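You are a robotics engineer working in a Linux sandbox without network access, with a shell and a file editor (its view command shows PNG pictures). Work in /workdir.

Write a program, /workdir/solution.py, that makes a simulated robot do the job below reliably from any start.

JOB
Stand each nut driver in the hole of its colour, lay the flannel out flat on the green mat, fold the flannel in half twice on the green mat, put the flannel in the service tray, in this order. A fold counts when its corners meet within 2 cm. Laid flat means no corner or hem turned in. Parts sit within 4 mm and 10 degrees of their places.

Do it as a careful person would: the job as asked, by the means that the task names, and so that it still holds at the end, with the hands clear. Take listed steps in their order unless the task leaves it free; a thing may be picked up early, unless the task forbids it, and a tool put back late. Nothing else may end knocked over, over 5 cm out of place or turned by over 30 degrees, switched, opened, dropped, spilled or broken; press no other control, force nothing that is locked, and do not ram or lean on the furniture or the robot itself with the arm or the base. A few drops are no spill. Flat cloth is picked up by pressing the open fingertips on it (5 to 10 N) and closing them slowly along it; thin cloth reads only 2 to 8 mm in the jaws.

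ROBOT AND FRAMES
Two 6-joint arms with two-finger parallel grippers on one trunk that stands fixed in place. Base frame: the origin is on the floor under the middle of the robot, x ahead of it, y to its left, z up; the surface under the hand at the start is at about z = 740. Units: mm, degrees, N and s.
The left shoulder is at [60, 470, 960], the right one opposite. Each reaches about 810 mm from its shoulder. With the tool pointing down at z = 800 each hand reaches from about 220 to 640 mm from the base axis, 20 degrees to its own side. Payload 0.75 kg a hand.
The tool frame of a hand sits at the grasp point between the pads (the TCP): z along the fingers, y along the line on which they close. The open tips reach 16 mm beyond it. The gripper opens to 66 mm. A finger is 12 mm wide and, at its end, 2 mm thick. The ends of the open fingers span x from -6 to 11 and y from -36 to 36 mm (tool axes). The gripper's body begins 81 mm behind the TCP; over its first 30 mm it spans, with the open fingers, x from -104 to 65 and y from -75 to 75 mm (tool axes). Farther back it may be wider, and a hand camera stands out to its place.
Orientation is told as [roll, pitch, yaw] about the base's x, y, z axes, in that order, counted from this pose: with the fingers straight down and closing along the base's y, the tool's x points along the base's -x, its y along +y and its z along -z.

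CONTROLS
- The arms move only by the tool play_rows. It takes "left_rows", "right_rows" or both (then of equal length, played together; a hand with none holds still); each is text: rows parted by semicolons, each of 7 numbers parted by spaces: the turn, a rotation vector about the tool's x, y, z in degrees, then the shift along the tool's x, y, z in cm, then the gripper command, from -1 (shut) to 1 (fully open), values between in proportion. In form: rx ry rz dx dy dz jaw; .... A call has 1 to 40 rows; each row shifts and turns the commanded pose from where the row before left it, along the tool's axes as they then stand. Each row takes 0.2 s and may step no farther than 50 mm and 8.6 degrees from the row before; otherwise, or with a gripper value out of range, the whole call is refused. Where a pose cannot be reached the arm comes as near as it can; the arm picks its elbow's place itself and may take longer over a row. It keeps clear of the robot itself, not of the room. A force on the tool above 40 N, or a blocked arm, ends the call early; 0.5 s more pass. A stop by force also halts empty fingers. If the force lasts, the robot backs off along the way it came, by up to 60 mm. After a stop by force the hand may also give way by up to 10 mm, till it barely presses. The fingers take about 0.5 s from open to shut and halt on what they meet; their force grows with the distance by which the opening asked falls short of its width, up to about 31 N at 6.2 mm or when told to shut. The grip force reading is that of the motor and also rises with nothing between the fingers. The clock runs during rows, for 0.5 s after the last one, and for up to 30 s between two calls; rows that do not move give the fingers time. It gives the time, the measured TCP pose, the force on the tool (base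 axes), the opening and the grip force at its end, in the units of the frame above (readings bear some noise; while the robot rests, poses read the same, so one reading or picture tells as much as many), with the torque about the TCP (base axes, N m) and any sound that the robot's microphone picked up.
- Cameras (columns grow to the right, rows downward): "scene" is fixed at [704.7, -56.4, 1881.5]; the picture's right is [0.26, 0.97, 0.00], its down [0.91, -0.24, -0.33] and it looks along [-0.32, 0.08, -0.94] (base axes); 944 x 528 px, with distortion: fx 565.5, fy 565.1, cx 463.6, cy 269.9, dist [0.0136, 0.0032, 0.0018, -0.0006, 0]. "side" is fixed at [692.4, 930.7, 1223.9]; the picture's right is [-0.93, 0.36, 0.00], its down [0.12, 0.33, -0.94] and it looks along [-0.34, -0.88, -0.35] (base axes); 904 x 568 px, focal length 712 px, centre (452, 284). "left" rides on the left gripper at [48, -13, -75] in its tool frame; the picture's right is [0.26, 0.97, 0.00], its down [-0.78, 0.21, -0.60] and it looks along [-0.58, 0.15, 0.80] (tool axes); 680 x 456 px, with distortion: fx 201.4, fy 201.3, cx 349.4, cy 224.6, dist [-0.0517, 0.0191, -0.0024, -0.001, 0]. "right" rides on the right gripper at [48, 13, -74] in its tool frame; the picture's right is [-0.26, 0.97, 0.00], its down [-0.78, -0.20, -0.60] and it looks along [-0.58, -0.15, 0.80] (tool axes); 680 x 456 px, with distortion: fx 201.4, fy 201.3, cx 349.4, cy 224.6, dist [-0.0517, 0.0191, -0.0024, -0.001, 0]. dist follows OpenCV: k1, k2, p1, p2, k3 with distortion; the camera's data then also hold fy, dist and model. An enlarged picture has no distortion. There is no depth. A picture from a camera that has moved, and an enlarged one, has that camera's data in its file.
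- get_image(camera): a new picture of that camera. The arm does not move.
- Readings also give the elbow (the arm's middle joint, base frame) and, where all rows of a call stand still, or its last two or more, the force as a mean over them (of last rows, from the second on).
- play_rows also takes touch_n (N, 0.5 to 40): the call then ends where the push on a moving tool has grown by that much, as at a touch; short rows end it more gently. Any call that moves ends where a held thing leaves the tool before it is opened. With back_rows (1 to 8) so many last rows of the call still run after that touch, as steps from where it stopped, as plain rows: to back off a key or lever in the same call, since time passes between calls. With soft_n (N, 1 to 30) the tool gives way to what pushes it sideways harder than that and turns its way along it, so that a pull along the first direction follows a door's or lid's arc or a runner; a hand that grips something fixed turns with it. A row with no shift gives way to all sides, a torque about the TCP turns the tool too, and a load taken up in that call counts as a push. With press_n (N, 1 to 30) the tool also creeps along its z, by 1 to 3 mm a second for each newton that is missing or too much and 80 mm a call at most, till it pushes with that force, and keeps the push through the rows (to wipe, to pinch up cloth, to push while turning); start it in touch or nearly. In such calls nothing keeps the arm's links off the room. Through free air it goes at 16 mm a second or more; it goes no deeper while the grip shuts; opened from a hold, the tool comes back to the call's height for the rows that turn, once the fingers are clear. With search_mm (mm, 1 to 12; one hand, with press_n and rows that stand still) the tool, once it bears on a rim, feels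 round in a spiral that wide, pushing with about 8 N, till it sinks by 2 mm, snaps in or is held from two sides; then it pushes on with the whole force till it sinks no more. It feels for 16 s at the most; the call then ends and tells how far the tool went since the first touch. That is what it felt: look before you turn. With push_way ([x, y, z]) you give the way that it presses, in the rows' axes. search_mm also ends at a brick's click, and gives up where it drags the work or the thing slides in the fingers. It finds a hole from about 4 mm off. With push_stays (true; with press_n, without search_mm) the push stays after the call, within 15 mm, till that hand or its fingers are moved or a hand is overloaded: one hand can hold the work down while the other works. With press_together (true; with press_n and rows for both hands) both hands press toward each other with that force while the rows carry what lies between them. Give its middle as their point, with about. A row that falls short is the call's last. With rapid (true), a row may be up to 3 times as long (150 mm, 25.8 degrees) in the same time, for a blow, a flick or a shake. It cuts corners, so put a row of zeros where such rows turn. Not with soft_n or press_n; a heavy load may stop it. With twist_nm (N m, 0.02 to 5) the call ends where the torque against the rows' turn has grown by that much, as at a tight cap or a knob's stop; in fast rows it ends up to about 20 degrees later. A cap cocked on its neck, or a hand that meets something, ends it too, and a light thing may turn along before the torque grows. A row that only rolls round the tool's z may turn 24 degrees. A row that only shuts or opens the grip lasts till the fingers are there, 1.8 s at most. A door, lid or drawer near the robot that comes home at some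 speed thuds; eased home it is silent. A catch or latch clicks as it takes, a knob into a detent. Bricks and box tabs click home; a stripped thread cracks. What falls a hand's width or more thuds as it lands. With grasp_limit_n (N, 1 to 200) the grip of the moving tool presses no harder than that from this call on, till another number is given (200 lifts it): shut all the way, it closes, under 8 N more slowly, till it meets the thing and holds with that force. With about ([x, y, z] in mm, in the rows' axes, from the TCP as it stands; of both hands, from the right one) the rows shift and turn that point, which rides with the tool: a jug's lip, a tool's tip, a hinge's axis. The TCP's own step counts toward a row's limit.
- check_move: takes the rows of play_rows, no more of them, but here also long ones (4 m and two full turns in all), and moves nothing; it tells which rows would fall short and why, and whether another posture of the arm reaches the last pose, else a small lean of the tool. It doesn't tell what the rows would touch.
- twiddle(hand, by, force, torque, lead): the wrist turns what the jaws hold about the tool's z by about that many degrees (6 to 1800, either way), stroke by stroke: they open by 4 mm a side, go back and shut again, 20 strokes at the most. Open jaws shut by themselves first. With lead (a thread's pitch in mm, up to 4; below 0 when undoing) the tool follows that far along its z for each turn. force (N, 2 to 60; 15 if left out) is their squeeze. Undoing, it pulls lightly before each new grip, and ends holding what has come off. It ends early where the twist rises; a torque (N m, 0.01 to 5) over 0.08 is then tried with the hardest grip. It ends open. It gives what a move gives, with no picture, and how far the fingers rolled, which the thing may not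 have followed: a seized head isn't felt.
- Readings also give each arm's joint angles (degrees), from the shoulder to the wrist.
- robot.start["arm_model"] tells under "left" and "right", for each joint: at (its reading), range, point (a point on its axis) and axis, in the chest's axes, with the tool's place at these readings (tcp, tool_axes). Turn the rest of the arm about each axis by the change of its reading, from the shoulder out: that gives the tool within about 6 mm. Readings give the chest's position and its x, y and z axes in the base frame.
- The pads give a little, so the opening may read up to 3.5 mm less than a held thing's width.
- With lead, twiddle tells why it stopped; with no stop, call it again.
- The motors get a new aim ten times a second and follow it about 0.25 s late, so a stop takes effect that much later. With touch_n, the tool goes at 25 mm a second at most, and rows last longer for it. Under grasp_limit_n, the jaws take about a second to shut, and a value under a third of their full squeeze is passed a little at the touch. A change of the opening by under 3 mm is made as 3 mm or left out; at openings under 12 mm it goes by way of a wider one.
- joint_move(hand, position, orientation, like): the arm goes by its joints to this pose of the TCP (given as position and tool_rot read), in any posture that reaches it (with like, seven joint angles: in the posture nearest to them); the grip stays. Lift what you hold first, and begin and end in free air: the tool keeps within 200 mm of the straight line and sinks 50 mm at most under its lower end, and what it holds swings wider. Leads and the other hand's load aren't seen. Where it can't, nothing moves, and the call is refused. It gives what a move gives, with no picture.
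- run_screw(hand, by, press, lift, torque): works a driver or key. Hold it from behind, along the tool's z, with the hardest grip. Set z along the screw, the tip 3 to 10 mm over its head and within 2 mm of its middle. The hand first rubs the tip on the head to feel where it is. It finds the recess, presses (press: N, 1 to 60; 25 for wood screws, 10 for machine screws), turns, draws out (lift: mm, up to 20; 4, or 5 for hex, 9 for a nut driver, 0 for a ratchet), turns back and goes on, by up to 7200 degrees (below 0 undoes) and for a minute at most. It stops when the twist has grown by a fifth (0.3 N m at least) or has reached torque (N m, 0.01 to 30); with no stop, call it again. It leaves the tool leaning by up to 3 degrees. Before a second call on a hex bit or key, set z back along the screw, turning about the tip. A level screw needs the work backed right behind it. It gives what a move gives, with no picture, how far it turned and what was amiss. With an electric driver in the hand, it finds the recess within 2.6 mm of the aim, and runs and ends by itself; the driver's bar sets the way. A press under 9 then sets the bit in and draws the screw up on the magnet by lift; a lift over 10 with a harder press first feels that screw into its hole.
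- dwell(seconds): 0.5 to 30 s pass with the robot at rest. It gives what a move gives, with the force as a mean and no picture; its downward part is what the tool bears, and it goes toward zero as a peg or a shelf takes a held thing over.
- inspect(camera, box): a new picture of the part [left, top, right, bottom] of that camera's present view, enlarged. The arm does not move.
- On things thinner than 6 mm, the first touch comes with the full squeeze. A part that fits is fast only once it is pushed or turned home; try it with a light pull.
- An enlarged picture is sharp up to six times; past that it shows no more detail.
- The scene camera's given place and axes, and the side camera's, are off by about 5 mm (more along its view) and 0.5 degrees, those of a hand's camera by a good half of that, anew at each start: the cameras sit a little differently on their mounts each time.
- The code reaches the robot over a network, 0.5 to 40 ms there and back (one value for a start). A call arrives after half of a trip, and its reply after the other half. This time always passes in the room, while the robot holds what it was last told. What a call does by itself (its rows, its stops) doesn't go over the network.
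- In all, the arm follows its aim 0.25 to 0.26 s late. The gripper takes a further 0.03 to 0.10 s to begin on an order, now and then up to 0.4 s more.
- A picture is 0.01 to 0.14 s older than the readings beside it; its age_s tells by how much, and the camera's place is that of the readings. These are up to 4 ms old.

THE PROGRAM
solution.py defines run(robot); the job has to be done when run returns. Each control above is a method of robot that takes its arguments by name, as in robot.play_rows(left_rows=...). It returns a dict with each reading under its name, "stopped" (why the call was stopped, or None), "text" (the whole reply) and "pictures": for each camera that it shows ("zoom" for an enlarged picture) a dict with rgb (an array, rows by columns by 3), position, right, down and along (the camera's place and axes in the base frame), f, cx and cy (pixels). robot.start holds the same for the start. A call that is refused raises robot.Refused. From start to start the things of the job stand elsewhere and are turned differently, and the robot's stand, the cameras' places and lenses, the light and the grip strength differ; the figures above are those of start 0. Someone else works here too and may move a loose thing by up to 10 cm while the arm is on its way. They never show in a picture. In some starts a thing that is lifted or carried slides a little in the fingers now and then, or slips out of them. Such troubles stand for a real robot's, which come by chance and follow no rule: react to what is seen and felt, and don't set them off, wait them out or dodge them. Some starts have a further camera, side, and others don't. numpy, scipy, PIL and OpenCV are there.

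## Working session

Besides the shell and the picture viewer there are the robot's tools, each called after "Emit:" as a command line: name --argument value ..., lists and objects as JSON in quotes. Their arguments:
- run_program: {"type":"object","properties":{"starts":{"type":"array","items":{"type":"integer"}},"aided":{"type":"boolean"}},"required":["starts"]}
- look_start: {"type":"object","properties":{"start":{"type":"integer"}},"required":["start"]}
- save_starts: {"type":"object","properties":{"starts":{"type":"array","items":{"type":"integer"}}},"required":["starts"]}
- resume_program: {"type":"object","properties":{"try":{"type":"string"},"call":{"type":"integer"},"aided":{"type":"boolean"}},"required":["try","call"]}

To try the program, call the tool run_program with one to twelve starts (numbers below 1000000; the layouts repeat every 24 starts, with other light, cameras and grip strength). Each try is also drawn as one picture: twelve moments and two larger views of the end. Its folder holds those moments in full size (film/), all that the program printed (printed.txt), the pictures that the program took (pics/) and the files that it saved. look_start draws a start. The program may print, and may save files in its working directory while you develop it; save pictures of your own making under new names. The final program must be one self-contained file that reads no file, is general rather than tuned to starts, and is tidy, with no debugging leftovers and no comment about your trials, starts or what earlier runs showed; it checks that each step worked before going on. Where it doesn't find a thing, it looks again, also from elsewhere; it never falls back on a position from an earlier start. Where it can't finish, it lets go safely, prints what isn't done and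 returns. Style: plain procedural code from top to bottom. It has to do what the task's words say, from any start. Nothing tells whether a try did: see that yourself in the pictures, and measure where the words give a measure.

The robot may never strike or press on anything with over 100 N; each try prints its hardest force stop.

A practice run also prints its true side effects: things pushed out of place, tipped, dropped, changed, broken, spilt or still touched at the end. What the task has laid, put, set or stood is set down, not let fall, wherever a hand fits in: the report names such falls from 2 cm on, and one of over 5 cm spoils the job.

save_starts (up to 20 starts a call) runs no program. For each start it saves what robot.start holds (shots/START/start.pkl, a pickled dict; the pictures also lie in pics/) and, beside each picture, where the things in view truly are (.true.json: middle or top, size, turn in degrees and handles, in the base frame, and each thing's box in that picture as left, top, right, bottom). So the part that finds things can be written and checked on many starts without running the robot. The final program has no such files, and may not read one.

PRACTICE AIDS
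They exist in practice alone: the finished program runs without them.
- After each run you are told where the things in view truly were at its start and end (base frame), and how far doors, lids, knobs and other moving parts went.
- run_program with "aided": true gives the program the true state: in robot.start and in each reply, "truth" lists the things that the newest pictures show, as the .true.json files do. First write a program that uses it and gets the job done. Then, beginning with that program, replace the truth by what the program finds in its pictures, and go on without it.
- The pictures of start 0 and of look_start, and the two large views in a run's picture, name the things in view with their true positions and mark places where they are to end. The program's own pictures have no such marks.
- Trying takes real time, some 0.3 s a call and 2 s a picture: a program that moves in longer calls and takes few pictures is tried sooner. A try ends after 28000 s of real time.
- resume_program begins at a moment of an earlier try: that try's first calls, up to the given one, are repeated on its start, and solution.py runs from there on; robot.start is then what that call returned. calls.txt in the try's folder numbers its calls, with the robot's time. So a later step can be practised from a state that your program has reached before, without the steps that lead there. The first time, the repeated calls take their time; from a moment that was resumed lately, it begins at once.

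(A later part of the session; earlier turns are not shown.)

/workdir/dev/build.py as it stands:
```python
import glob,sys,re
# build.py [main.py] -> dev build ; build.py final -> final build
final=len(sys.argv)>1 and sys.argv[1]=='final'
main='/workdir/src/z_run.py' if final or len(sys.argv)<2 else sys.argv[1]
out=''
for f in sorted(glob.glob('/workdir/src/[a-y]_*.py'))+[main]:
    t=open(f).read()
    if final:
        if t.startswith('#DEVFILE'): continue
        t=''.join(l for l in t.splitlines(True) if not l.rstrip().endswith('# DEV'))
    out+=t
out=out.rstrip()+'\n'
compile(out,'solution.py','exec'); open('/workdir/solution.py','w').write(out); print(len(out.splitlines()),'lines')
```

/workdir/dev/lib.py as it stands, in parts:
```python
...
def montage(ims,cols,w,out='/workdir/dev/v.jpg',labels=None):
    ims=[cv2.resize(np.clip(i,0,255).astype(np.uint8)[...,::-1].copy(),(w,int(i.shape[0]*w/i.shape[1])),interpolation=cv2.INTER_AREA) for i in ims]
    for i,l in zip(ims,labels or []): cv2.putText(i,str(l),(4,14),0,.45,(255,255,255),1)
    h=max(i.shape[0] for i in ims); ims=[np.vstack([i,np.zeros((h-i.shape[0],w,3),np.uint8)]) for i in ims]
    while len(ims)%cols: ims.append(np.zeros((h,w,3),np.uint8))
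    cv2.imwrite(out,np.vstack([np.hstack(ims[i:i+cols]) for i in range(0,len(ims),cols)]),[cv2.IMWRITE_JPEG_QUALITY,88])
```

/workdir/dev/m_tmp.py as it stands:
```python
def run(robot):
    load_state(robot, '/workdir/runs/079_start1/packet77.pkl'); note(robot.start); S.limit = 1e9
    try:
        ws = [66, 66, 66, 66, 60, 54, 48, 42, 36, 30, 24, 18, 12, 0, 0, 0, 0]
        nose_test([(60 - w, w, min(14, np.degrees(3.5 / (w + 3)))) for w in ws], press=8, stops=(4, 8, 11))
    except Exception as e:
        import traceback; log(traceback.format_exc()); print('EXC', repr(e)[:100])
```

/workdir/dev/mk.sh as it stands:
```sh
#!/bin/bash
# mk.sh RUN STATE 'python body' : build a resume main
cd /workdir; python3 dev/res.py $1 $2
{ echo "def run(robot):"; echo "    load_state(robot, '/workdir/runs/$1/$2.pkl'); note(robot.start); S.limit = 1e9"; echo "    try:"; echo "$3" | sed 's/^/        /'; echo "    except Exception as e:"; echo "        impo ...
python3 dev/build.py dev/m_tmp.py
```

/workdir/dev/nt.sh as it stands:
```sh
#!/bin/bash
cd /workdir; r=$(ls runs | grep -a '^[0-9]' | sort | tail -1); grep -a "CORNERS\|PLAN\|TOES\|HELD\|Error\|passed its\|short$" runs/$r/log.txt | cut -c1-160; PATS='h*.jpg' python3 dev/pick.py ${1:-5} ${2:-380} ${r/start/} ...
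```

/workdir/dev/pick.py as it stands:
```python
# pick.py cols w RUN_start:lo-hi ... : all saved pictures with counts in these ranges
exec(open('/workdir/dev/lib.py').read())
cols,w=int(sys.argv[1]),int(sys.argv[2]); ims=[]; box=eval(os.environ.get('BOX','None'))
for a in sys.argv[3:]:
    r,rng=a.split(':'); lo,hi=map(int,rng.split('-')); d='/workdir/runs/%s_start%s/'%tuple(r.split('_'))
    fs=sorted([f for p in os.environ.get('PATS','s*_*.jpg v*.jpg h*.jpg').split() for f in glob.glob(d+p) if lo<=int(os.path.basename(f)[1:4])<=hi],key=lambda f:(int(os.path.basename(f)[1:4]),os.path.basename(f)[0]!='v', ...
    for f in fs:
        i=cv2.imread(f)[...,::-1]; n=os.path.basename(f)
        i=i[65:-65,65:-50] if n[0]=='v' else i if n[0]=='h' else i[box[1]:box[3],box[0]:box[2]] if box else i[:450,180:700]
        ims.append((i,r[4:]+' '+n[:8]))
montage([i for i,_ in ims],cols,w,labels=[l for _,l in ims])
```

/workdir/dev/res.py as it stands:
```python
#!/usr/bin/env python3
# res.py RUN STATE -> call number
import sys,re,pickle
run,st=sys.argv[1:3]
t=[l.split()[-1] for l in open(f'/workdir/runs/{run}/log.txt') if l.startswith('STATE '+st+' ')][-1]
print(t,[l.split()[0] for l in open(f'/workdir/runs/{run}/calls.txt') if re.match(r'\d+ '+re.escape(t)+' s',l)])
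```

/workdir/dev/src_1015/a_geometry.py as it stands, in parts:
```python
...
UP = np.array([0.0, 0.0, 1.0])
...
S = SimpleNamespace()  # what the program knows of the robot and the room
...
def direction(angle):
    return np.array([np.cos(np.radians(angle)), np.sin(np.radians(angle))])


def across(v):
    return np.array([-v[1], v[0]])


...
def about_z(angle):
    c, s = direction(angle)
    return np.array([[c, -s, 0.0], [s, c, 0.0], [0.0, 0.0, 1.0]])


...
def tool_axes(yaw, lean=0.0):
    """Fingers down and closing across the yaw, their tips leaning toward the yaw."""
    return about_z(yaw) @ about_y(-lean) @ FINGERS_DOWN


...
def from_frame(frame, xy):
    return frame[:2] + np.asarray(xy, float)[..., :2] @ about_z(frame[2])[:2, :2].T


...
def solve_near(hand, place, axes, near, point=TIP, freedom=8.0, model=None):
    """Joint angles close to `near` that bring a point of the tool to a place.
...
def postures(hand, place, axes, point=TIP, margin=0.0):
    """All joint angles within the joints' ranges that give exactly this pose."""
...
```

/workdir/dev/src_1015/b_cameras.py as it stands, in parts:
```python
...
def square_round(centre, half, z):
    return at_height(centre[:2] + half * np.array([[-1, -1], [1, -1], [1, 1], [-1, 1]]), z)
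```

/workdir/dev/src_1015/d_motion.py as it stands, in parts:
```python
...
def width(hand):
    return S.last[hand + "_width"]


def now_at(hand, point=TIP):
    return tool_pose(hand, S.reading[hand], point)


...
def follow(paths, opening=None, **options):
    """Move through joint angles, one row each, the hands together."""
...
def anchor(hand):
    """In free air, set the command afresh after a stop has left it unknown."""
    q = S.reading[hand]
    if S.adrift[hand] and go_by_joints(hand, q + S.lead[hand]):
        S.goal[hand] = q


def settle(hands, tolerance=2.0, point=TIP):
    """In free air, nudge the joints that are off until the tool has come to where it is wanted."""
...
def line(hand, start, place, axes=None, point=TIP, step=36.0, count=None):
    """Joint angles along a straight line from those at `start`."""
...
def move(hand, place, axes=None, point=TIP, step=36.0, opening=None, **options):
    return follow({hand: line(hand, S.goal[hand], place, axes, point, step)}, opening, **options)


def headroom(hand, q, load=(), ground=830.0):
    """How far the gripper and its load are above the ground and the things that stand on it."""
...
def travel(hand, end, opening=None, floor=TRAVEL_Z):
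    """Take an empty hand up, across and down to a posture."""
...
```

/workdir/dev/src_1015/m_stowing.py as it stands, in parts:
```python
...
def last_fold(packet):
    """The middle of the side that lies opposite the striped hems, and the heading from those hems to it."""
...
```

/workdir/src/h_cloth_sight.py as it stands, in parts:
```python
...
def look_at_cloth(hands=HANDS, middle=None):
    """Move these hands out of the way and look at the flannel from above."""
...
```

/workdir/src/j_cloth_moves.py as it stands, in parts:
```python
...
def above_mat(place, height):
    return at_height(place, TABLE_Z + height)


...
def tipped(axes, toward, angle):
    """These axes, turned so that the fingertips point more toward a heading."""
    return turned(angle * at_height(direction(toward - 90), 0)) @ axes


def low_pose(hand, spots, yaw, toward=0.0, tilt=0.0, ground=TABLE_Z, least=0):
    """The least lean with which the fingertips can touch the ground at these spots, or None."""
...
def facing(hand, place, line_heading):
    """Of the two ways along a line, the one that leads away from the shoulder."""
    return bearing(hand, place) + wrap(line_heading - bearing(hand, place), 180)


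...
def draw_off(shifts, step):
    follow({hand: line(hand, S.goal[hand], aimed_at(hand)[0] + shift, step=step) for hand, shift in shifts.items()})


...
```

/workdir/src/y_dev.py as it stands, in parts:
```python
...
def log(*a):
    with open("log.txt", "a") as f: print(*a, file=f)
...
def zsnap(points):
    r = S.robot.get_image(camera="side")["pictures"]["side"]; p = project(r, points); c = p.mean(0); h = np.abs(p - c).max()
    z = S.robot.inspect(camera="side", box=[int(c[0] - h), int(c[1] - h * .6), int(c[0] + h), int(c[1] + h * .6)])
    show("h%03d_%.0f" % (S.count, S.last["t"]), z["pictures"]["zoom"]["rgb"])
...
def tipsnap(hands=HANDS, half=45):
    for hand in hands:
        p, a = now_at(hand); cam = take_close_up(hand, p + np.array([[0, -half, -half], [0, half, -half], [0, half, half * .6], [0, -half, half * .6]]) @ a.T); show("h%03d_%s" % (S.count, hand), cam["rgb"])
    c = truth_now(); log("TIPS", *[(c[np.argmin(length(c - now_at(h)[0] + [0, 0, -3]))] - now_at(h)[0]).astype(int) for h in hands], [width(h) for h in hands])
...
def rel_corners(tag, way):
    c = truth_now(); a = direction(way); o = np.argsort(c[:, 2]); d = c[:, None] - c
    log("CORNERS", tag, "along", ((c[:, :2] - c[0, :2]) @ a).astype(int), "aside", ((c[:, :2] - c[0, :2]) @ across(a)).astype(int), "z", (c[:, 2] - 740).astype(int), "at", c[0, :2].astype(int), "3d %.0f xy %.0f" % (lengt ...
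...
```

View /workdir/dev/v.jpg

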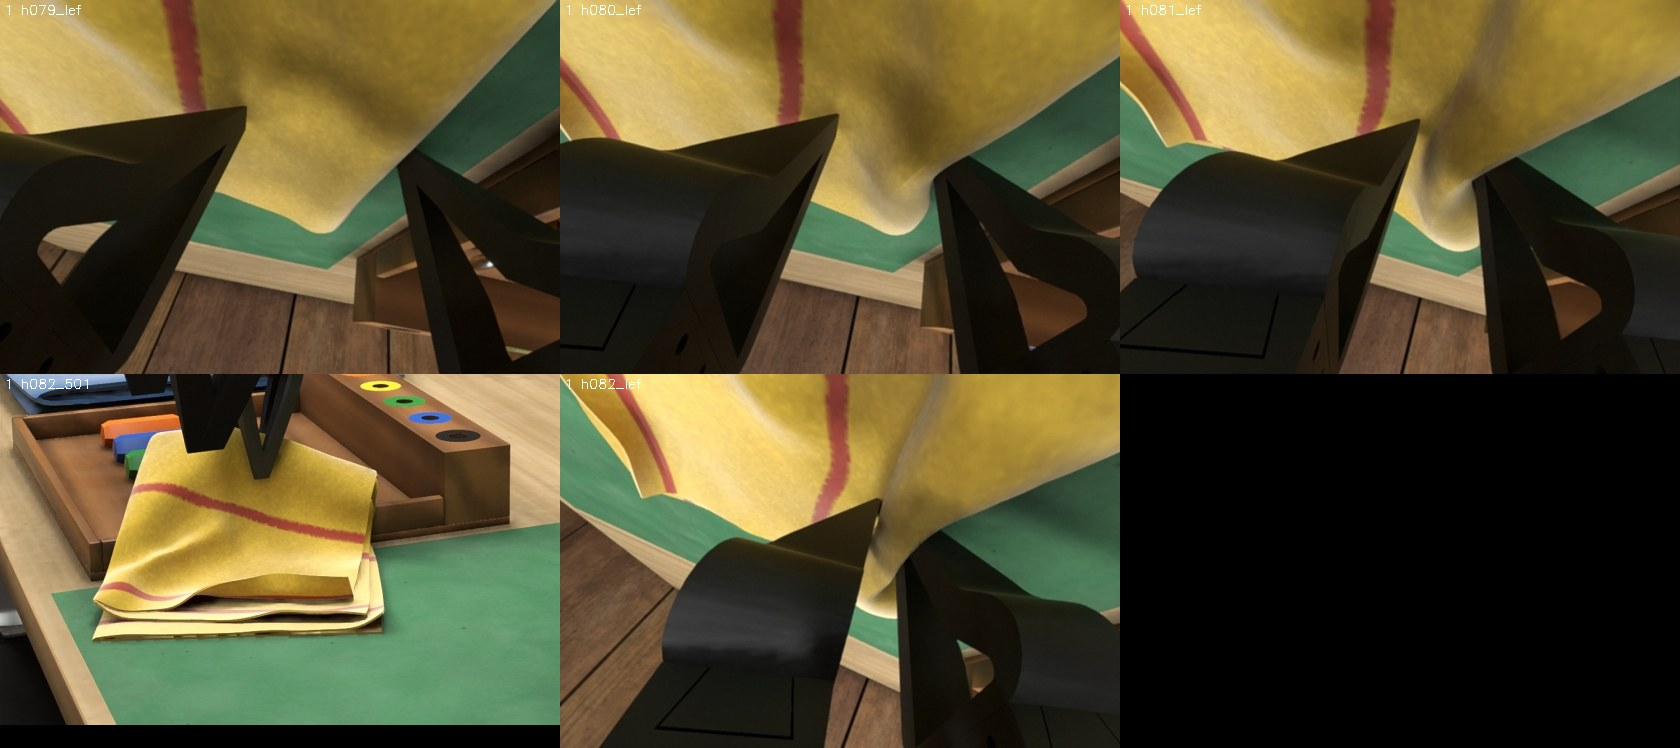

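```bash
cd /workdir && cat >> src/y_dev.py <<'EOF'
def nose_test2(course, after, press=8.0, stops=()):
    """course: (advance of the outer toe past the nose, opening, tilt) per row; after: (advance, opening, tilt, height)"""
    packet = look_at_cloth(middle=from_frame(S.mat, [0, 200])); fold, way = last_fold(packet); ahead = direction(way); rel_corners("before", way)
    yaw = facing("left", fold, way + 90); base = low_pose("left", [fold, fold - (course[0][0] + course[0][1]) * ahead], yaw, way + 180, course[0][2]); axes = lambda tilt: tipped(tool_axes(yaw, base.lean * np.clip((45 - tilt) / 30, 0, 1)), way + 180, tilt)
    sign = np.sign(axes(0)[:2, 1] @ ahead); toe = lambda w: np.array([5, sign * w / 2, 16]); log("PLAN", base.lean, yaw, sign)
    a, w, t = course[0]; q = solve_near("left", above_mat(fold - a * ahead, 35), axes(t), base.posture, toe(w)); travel("left", q, w, 860); settle(["left"], 1.5, toe(w))
    move("left", above_mat(fold - a * ahead, 2), axes(t), toe(w), step=6)
    def stage(rows, **options):
        path = [S.goal["left"]]
        for a, w, t, h in rows: path.append(solve_near("left", above_mat(fold - a * ahead, h), axes(t), path[-1], toe(w)))
        follow({"left": path[1:]}, [r[1] for r in rows], **options); w = width("left")
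        log("TOES", *[np.r_[(fold - now_at("left", toe(s * w))[0][:2]) @ ahead, now_at("left", toe(s * w))[0][2] - 740] for s in (1, -1)], "w", w, "room", headroom("left", S.reading["left"], ground=720)); rel_corners("stage", way); tipsnap(["left"], 60)
    stage([(*c, 2) for c in course], press_n=press, push_way=list(axes(course[-1][2]).T @ -UP))
    for rows in after: stage(rows); zsnap(square_round(fold - 40 * ahead, 110, 770))
    anchor("left"); log("HELD", width("left"), S.last["left_grasp_force"])
    move("left", above_mat(fold + 50 * ahead, 58), step=14); rel_corners("drag", way); zsnap(square_round(fold, 130, 770))
def ramp(a, b, n): return [tuple(r) for r in np.linspace(a, b, n + 1)[1:]]
EOF
bash dev/mk.sh 079_start1 packet77 'ws = [66, 66, 66, 66, 60, 54, 48, 42, 36, 30, 24, 18, 12, 12]
nose_test2([(60 - w, w, min(14, np.degrees(3.5 / (w + 3)))) for w in ws], [ramp((48, 12, 13, 3), (52, 46, 50, 6), 9), ramp((52, 46, 50, 6), (50, 46, 55, 35), 5), ramp((50, 46, 55, 35), (46, 12, 55, 50), 6) + [(46, 0, 55, 52)] * 4])'
```

```text
479.6 ['308']
2382 lines
```

Emit:
resume_program --try "runs/079_start1" --call 308 --aided true

```text
start 1: the program ran to its end; ended at 502 s after 32 calls; force stops 0; side effects: flannel is still touched; picture: runs/084_start1/film.png
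truly, at the start (base frame, mm): service tray middle [463.0, 232.0, 769.0], turned -90.0 degrees; red nut driver middle [444.0, 163.0, 756.0], turned -90.0 degrees; orange nut driver middle [443.0, 347.0, 756.0], turned -90.0 degrees; yellow nut driver middle [443.0, 117.0, 756.0], turned -90.0 degrees; green nut driver middle [443.0, 255.0, 756.0], turned -90.0 degrees; blue nut driver middle [444.0, 301.0, 756.0], turned -90.0 degrees; black nut driver middle [443.0, 209.0, 756.0], turned -90.0 degrees; flannel middle [410.0, -200.0, 761.0], its own corners [[486.0, -192.0, 750.0], [431.0, -313.0, 745.0], [331.0, -288.0, 741.0], [440.0, -108.0, 741.0]], 19% lying open; green mat top [490.0, -178.0, 740.0], turned -90.0 degrees; service tray top [442.0, 232.0, 746.0], turned -90.0 degrees
truly, at the end (base frame, mm): service tray middle [463.0, 229.0, 769.0], turned -90.0 degrees; red nut driver middle [444.0, 160.0, 756.0], turned -90.0 degrees; orange nut driver middle [443.0, 344.0, 756.0], turned -90.0 degrees; yellow nut driver middle [446.0, 125.0, 756.0], turned -88.0 degrees; green nut driver middle [444.0, 252.0, 756.0], turned -90.0 degrees; blue nut driver middle [444.0, 298.0, 756.0], turned -90.0 degrees; black nut driver middle [444.0, 206.0, 756.0], turned -90.0 degrees; flannel middle [440.0, 12.0, 762.0], its own corners [[521.0, -85.0, 741.0], [510.0, -53.0, 762.0], [516.0, -76.0, 749.0], [523.0, -83.0, 749.0]], 23% lying open; green mat top [490.0, -178.0, 740.0], turned -90.0 degrees; service tray top [442.0, 229.0, 746.0], turned -90.0 degrees
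```

```bash
cd /workdir && dev/nt.sh 4 450
```

```text
CORNERS before along [ 0 12  0  1] aside [ 0 15  4 -1] z [ 1 22 10  9] at [ 511 -177] 3d 29 xy 21
PLAN 20 -0.07263268326624228 1.0
TOES [43.4  2.1] [56.6  5.4] w 13.6 room 15.17652938718436
CORNERS stage along [ 0 16  0  1] aside [ 0 14  4 -1] z [ 1 22  9  9] at [ 511 -183] 3d 30 xy 23
TOES [49.4  9. ] [78.8 44.8] w 46.3 room 5.582872125855488
CORNERS stage along [ 0 16  0  1] aside [ 0 14  4 -1] z [ 1 22  9  9] at [ 511 -189] 3d 30 xy 23
TOES [48.6 15.8] [75.4 53.6] w 46.3 room 4.744831223022629
CORNERS stage along [ 0 18  0  1] aside [ 0 12  3 -2] z [ 1 22  9  8] at [ 511 -187] 3d 31 xy 23
TOES [43.  24.3] [48.6 32.2] w 9.7 room -1.0621835232943795
CORNERS stage along [ 0 24  2  2] aside [ 0 11  4 -1] z [ 1 22  9  8] at [ 512 -186] 3d 34 xy 27
HELD 9.7 20.4
CORNERS drag along [ 0 31  8  2] aside [ 0 11  5 -1] z [ 1 22  9  9] at [521 -85] 3d 40 xy 34
```

View /workdir/dev/v.jpg

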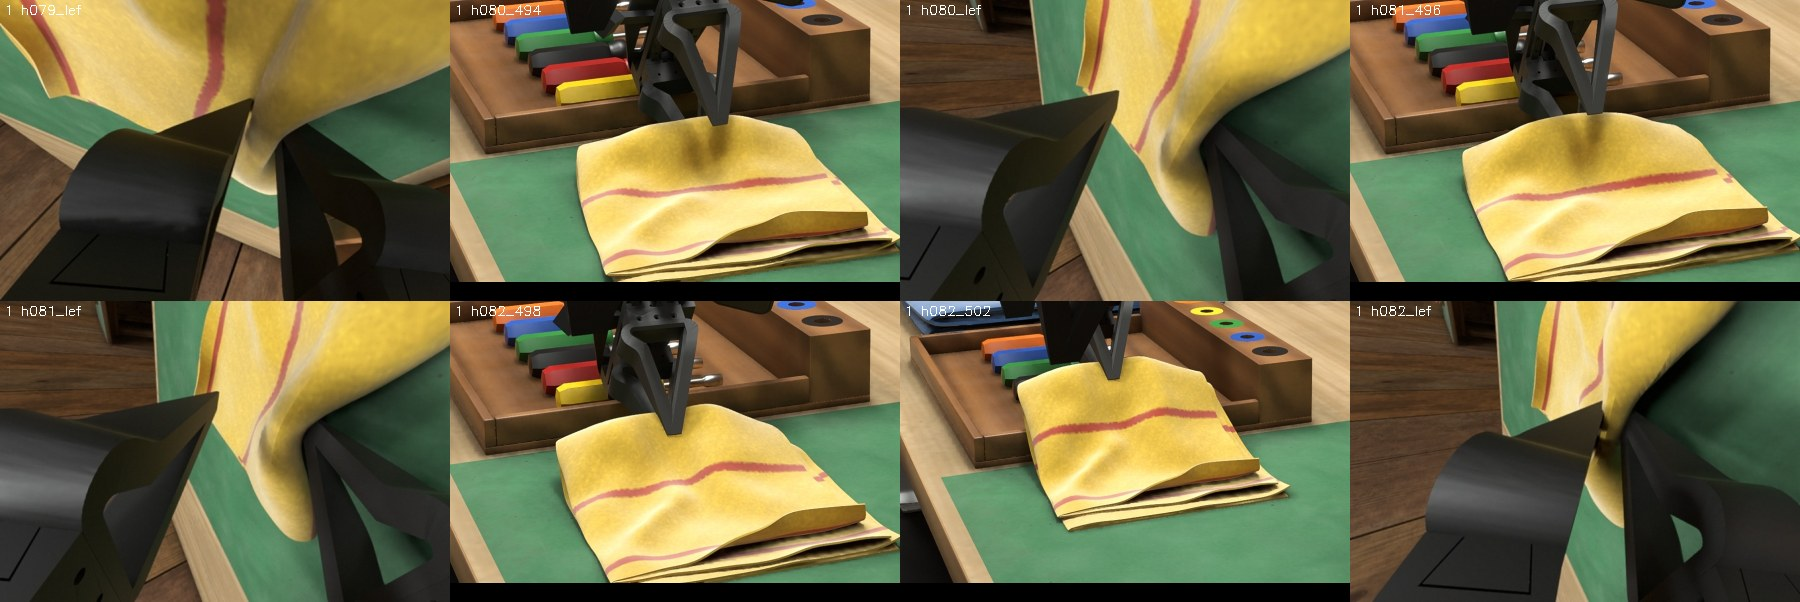

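```bash
cd /workdir && cat >> src/y_dev.py <<'EOF'
def saw_test(e=48, pin=110, deep=42, swing=24, strokes=6, w=46.0, press=2.0):
    packet = look_at_cloth(middle=from_frame(S.mat, [0, 200])); fold, way = last_fold(packet); ahead = direction(way); rel_corners("before", way)
    spot = fold - pin * ahead; plan = low_pose("right", [spot], way, least=32); q = plan.posture
    travel("right", line("right", q, above_mat(spot, 40))[-1], 66.0, 800); settle(["right"], 2.5); move("right", above_mat(spot, -2), step=8)
    options = [(side, q) for side in (1, -1) for q in postures("left", above_mat(fold + 10 * ahead, 20), tool_axes(way + 180, 90 - e) @ about_z(90 * side), np.array([2.5, 0, 16]), 2)]
    log("PLAN", [(s, q.astype(int)) for s, q in options]); side, q = min(options, key=lambda o: np.abs(o[1][3:]).sum())
    axes = tool_axes(way + 180, 90 - e) @ about_z(90 * side); low = -np.sign(axes[2, 1]); toe = lambda w: np.array([2.5, low * (w / 2 + 2), 16])
    q = solve_near("left", above_mat(fold + 8 * ahead, 30), axes, q, toe(w)); travel("left", q, w, 860); settle(["left"], 1.5, toe(w))
    move("left", above_mat(fold + 8 * ahead, 1), axes, toe(w), step=6)
    def show_stage():
        p = now_at("left", toe(width("left")))[0]; log("TOES", (fold - p[:2]) @ ahead, (fold - p[:2]) @ across(ahead), p[2] - 740, "w", width("left"), "room", headroom("left", S.reading["left"], ground=720)); rel_corners("stage", way); tipsnap(["left"], 60)
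    path = [S.goal["left"]]
    for k in range(1, strokes + 1):
        path += line("left", path[-1], above_mat(fold + (8 - (deep + 8) * k / strokes) * ahead + swing * (-1) ** k * (k < strokes) * across(ahead), 0), axes, toe(w), step=12)
    follow({"left": path[:len(path) // 2]}); show_stage(); follow({"left": path[len(path) // 2:]}); show_stage(); zsnap(square_round(fold - 40 * ahead, 110, 770))
    move("left", above_mat(fold - (deep - 4) * ahead, 22), axes, toe(w), step=6); show_stage()
    ws = np.r_[np.linspace(w, 12, 6), 0, 0, 0, 0]; path = [S.goal["left"]]
    for k, each in enumerate(ws): path.append(solve_near("left", above_mat(fold - (deep - 6) * ahead, 22 + min(k, 6) * 2), axes, path[-1], toe(max(each, 5))))
    follow({"left": path[1:]}, ws); show_stage(); draw_off({"right": 60 * UP}, 12); log("HELD", width("left"), S.last["left_grasp_force"])
    move("left", above_mat(fold + 50 * ahead, 58), step=14); rel_corners("drag", way); zsnap(square_round(fold, 130, 770))
    move("left", above_mat(fold + 70 * ahead, 58), tipped(axes, way + 180, e - 90), step=14); rel_corners("upright", way)
EOF
bash dev/mk.sh 079_start1 packet77 'saw_test()'
```

```text
479.6 ['308']
2402 lines
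```

Emit:
resume_program --try "runs/079_start1" --call 308 --aided true

```text
start 1: the program ran to its end; ended at 509 s after 31 calls; force stops 0; side effects: flannel is still touched; picture: runs/085_start1/film.png
truly, at the start (base frame, mm): service tray middle [463.0, 232.0, 769.0], turned -90.0 degrees; red nut driver middle [444.0, 163.0, 756.0], turned -90.0 degrees; orange nut driver middle [443.0, 347.0, 756.0], turned -90.0 degrees; yellow nut driver middle [443.0, 117.0, 756.0], turned -90.0 degrees; green nut driver middle [443.0, 255.0, 756.0], turned -90.0 degrees; blue nut driver middle [444.0, 301.0, 756.0], turned -90.0 degrees; black nut driver middle [443.0, 209.0, 756.0], turned -90.0 degrees; flannel middle [410.0, -200.0, 761.0], its own corners [[486.0, -192.0, 750.0], [431.0, -313.0, 745.0], [331.0, -288.0, 741.0], [440.0, -108.0, 741.0]], 19% lying open; green mat top [490.0, -178.0, 740.0], turned -90.0 degrees; service tray top [442.0, 232.0, 746.0], turned -90.0 degrees
truly, at the end (base frame, mm): service tray middle [463.0, 232.0, 769.0], turned -90.0 degrees; red nut driver middle [444.0, 163.0, 756.0], turned -90.0 degrees; orange nut driver middle [443.0, 347.0, 756.0], turned -90.0 degrees; yellow nut driver middle [443.0, 117.0, 756.0], turned -90.0 degrees; green nut driver middle [443.0, 255.0, 756.0], turned -90.0 degrees; blue nut driver middle [444.0, 301.0, 756.0], turned -90.0 degrees; black nut driver middle [443.0, 209.0, 756.0], turned -90.0 degrees; flannel middle [435.0, 15.0, 757.0], its own corners [[518.0, -97.0, 741.0], [502.0, -39.0, 759.0], [509.0, -53.0, 749.0], [517.0, -95.0, 753.0]], 25% lying open; green mat top [490.0, -178.0, 740.0], turned -90.0 degrees; service tray top [442.0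, 232.0, 746.0], turned -90.0 degrees
```

```bash
cd /workdir && dev/nt.sh 3 560
```

```text
CORNERS before along [ 0 12  0  1] aside [ 0 15  4 -1] z [ 1 22 10  9] at [ 511 -177] 3d 29 xy 21
PLAN [(1, array([ -38,   45,   87,  -64,   35, -166])), (1, array([-38,  45,  87, 115, -35,  13])), (-1, array([-38,  46,  86, -63,  36,  12])), (-1, array([ -3
TOES 16.993769387640558 12.26237758492086 3.152102827914973 w 45.1 room 8.774185026960367
CORNERS stage along [ 0 12 -1  1] aside [ 0 13  3 -1] z [ 1 22 10  9] at [ 514 -171] 3d 28 xy 19
TOES 35.36012053806504 12.311740513154295 0.2854340439985208 w 45.4 room 12.696628361055446
CORNERS stage along [ 0 13 -1  1] aside [ 0 14  4 -1] z [ 1 22 10  9] at [ 515 -171] 3d 29 xy 21
TOES 34.137609177857456 2.4413174402668374 16.21460645005243 w 45.6 room 28.78037851375177
CORNERS stage along [ 0 13 -1  1] aside [ 0 14  4 -1] z [ 1 22 10  9] at [ 515 -171] 3d 29 xy 21
TOES 36.39844688502307 -0.1369011631392159 31.131651897714164 w 2.9 room 29.306311922930945
CORNERS stage along [ 0 13 -1  1] aside [ 0 14  4 -1] z [ 1 22 10  9] at [ 515 -171] 3d 29 xy 21
HELD 2.9 5.8
CORNERS drag along [ 0 53 37  1] aside [ 0 15  8  0] z [ 1 20  9 13] at [ 516 -118] 3d 59 xy 56
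CORNERS upright along [ 0 56 42  1] aside [ 0 16  9  1] z [ 1 19  9 13] at [518 -97] 3d 62 xy 59
```

View /workdir/dev/v.jpg

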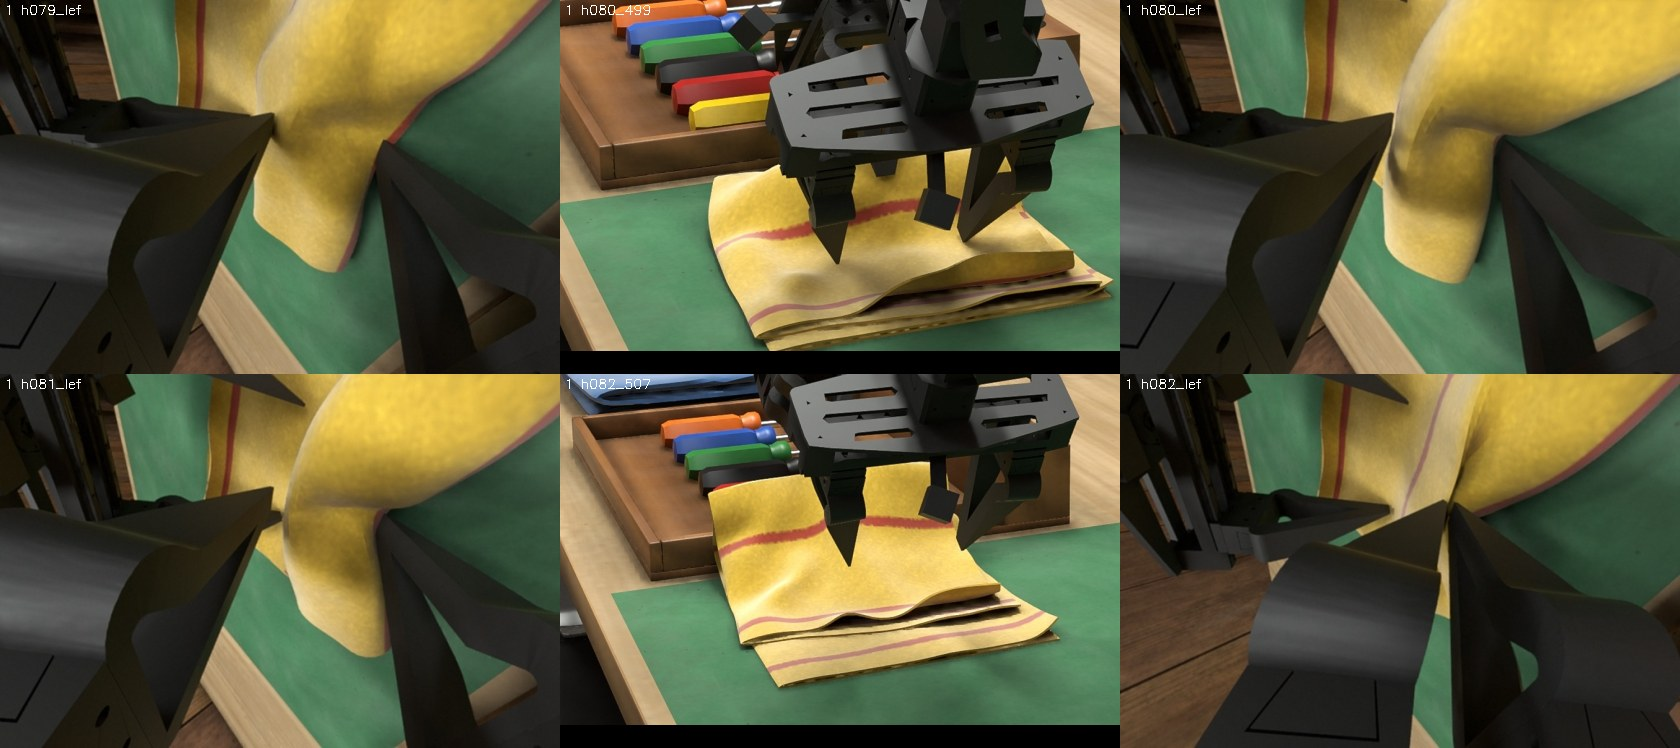

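```bash
cd /workdir && cat >> src/y_dev.py <<'EOF'
def bite_test(e=50, bite=9, w0=30.0, extra=0):
    packet = look_at_cloth(middle=from_frame(S.mat, [0, 200])); fold, way = last_fold(packet); ahead = direction(way); rel_corners("before", way)
    options = [(side, q) for side in (1, -1) for q in postures("left", above_mat(fold + 10 * ahead, 20), tool_axes(way + 180, 90 - e) @ about_z(90 * side), np.array([2.5, 0, 16]), 2)]
    side, q = min(options, key=lambda o: np.abs(o[1][3:]).sum())
    axes = tool_axes(way + 180, 90 - e) @ about_z(90 * side); low = -np.sign(axes[2, 1]); toe = lambda w: np.array([2.5, low * (w / 2 + 1), 16]); adv = lambda w: bite - w * np.sin(np.radians(e))
    q = solve_near("left", above_mat(fold - adv(w0) * ahead, 30), axes, q, toe(w0)); travel("left", q, w0, 860); settle(["left"], 1.5, toe(w0))
    move("left", above_mat(fold - adv(w0) * ahead, 1), axes, toe(w0), step=6)
    def show_stage():
        p = now_at("left", toe(width("left")))[0]; log("TOES", (fold - p[:2]) @ ahead, (fold - p[:2]) @ across(ahead), p[2] - 740, "w", width("left"), "room", headroom("left", S.reading["left"], ground=720)); rel_corners("stage", way); tipsnap(["left"], 45)
    show_stage()
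    def stage(ws):
        path = [S.goal["left"]]
        for each in ws: path.append(solve_near("left", above_mat(fold - (adv(each) + extra * (1 - each / w0)) * ahead, 0), axes, path[-1], toe(each)))
        follow({"left": path[1:]}, ws); show_stage()
    stage(np.linspace(w0, 14, 5)); stage([9, 0, 0, 0, 0]); log("HELD", width("left"), S.last["left_grasp_force"])
    move("left", above_mat(fold - 5 * ahead, 40), step=8); show_stage()
    move("left", above_mat(fold + 70 * ahead, 58), step=14); rel_corners("drag", way); zsnap(square_round(fold, 130, 770))
    move("left", above_mat(fold + 230 * ahead, 58), step=14); rel_corners("drag", way); zsnap(square_round(fold + 150 * ahead, 150, 770))
EOF
bash dev/mk.sh 079_start1 packet77 'bite_test(bite=12)'
```

```text
479.6 ['308']
2420 lines
```

Emit:
resume_program --try "runs/079_start1" --call 308 --aided true

```text
start 1: the program ran to its end; ended at 498 s after 29 calls; force stops 0; side effects: none; picture: runs/086_start1/film.png
truly, at the start (base frame, mm): service tray middle [463.0, 232.0, 769.0], turned -90.0 degrees; red nut driver middle [444.0, 163.0, 756.0], turned -90.0 degrees; orange nut driver middle [443.0, 347.0, 756.0], turned -90.0 degrees; yellow nut driver middle [443.0, 117.0, 756.0], turned -90.0 degrees; green nut driver middle [443.0, 255.0, 756.0], turned -90.0 degrees; blue nut driver middle [444.0, 301.0, 756.0], turned -90.0 degrees; black nut driver middle [443.0, 209.0, 756.0], turned -90.0 degrees; flannel middle [410.0, -200.0, 761.0], its own corners [[486.0, -192.0, 750.0], [431.0, -313.0, 745.0], [331.0, -288.0, 741.0], [440.0, -108.0, 741.0]], 19% lying open; green mat top [490.0, -178.0, 740.0], turned -90.0 degrees; service tray top [442.0, 232.0, 746.0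], turned -90.0 degrees
truly, at the end (base frame, mm): service tray middle [463.0, 232.0, 769.0], turned -90.0 degrees; red nut driver middle [444.0, 163.0, 756.0], turned -90.0 degrees; orange nut driver middle [443.0, 347.0, 756.0], turned -90.0 degrees; yellow nut driver middle [444.0, 115.0, 756.0], turned -90.0 degrees; green nut driver middle [443.0, 255.0, 756.0], turned -90.0 degrees; blue nut driver middle [444.0, 301.0, 756.0], turned -90.0 degrees; black nut driver middle [443.0, 209.0, 756.0], turned -90.0 degrees; flannel middle [433.0, -81.0, 744.0], its own corners [[510.0, -179.0, 741.0], [496.0, -166.0, 762.0], [506.0, -180.0, 750.0], [513.0, -178.0, 749.0]], 26% lying open; green mat top [490.0, -178.0, 740.0], turned -90.0 degrees; service tray top [442.0, 232.0, 746.0], turned -90.0 degrees; folded blue work t-shirt middle [514.0, 571.0, 769.0], turned -89.0 degrees; folded blue work t-shirt middle [531.0, 576.0, 749.0], turned -91.0 degrees
```

```bash
cd /workdir && dev/nt.sh 3 500
```

```text
CORNERS before along [ 0 12  0  1] aside [ 0 15  4 -1] z [ 1 22 10  9] at [ 511 -177] 3d 29 xy 21
TOES -8.219478054238648 2.950988382879183 7.555034629715692 w 29.4 room 11.52532234186367
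CORNERS stage along [ 0 12  0  1] aside [ 0 15  4 -1] z [ 1 22 10  9] at [ 511 -177] 3d 29 xy 21
TOES 0.7875871608695826 4.20542090777114 3.041913399669852 w 13.4 room 2.54648000045529
CORNERS stage along [ 0 12  0  1] aside [ 0 15  4 -1] z [ 1 22 10  9] at [ 511 -177] 3d 29 xy 21
TOES 10.671156859525368 5.817484097165426 4.78671756616086 w 0.0 room -0.34338729365106246
CORNERS stage along [ 0 11 -1  1] aside [ 0 14  3 -1] z [ 1 22 10  9] at [ 510 -179] 3d 28 xy 19
HELD 0.0 0.0
TOES 4.523344846424591 2.70556256928566 35.6161479430765 w 0.0 room 31.403644891854583
CORNERS stage along [ 0 12 -1  1] aside [ 0 14  3 -2] z [ 1 22 10  9] at [ 510 -179] 3d 28 xy 21
CORNERS drag along [ 0 12 -1  1] aside [ 0 14  3 -2] z [ 1 22 10  9] at [ 510 -179] 3d 28 xy 21
CORNERS drag along [ 0 12 -1  1] aside [ 0 14  3 -2] z [ 1 22 10  9] at [ 510 -179] 3d 28 xy 21
```

View /workdir/dev/v.jpg

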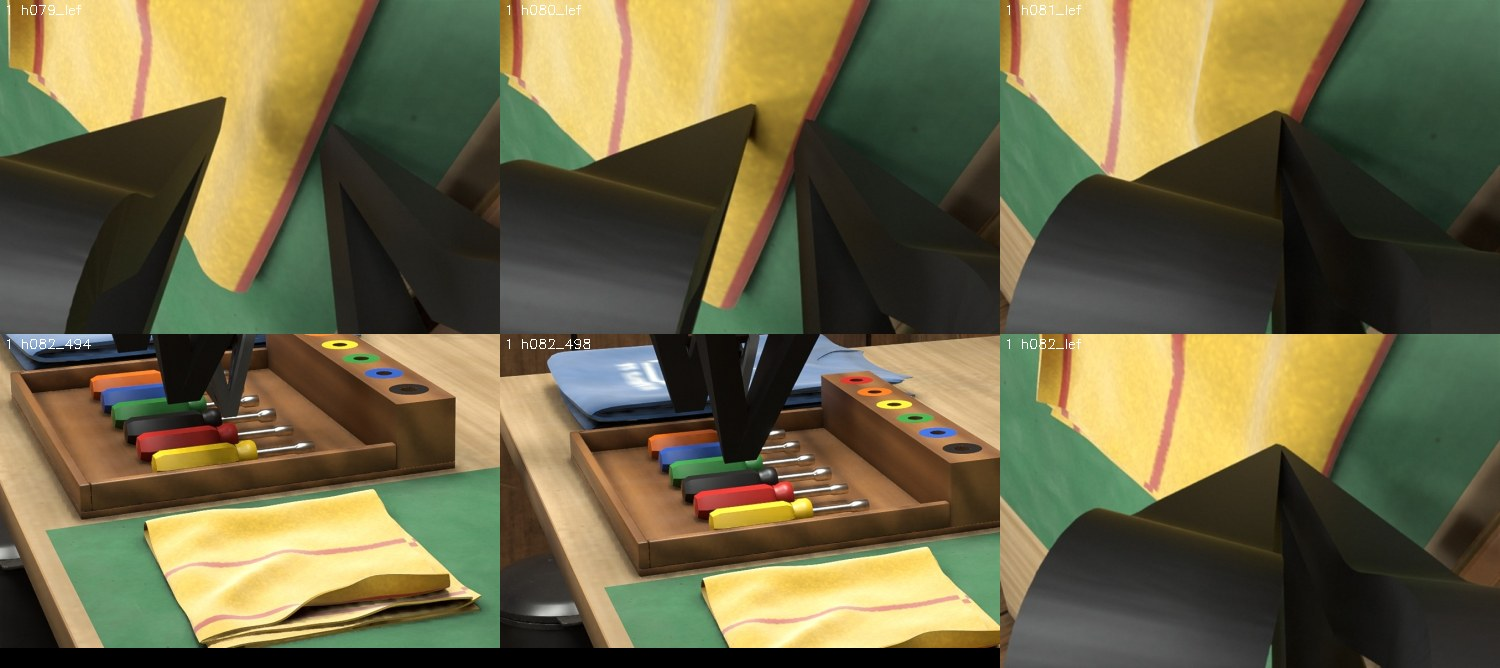

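```bash
cd /workdir; ls shots | sort -n | tr '\n' ' '; cat dev/lib.py | head -40; python3 - <<'EOF'
exec(open('/workdir/dev/lib.py').read())
ims=[];lab=[]
for s in (0,1,2,3,5,7,10,14,18):
    f=glob.glob('/workdir/shots/%d/pics/*scene.png'%s)
    if f: ims.append(cv2.imread(f[0])[...,::-1]); lab.append(str(s))
montage(ims,3,620,labels=lab)
EOF
```

```text
0 1 2 3 4 5 6 7 8 9 10 11 12 13 14 15 16 17 18 19 20 21 22 23 import glob, json, sys
import os; os.path.exists("/workdir/dev/v.jpg") and os.remove("/workdir/dev/v.jpg")
for f in sorted(glob.glob('/workdir/src/[a-y]_*.py')): exec(compile(open(f).read(), f, 'exec'))
np.set_printoptions(precision=1, suppress=True, linewidth=200)
def read_pose0(r,h): return np.array(r[h+'_position'],float), Rotation.from_euler('xyz',r[h+'_tool_rot'],degrees=True).as_matrix()@FINGERS_DOWN
def blank(st):
    S.offset={h:np.zeros(6) for h in HANDS}; S.mount={n:np.zeros(6) for n in HANDS+('scene',)}
    S.scene_place=st['pictures']['scene']['position']; S.tray=None; S.work_centre=np.array([450.,0]); S.holes={}
    S.lens_place={}
    for h in HANDS:
        p,R=read_pose0(st,h); S.lens_place[h]=R.T@(st['pictures'][h]['position']-p)
def truth_of(s):
    tj=json.load(open(f'/workdir/shots/{s}/pics/000_scene.true.json'))['things']
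    T=np.array([o for o in tj if o['name']=='service tray' and 'centre' in o][0]['centre']); return T,np.array([T[0]+27,T[1]-410,740.])
def blank(st):
    class R: start=st
    begin(R)

def load_pic(f):
    d=pickle.load(open(f,'rb')); d['camera']['rgb']=np.ascontiguousarray(cv2.imdecode(d['camera']['rgb'],1)[...,::-1])
    S.tray=d['tray']; S.mat=d['mat']; S.holes=d['holes']; return SimpleNamespace(**d)
def montage(ims,cols,w,out='/workdir/dev/v.jpg',labels=None):
    ims=[cv2.resize(np.clip(i,0,255).astype(np.uint8)[...,::-1].copy(),(w,int(i.shape[0]*w/i.shape[1])),interpolation=cv2.INTER_AREA) for i in ims]
    for i,l in zip(ims,labels or []): cv2.putText(i,str(l),(4,14),0,.45,(255,255,255),1)
    h=max(i.shape[0] for i in ims); ims=[np.vstack([i,np.zeros((h-i.shape[0],w,3),np.uint8)]) for i in ims]
    while len(ims)%cols: ims.append(np.zeros((h,w,3),np.uint8))
    cv2.imwrite(out,np.vstack([np.hstack(ims[i:i+cols]) for i in range(0,len(ims),cols)]),[cv2.IMWRITE_JPEG_QUALITY,88])
```

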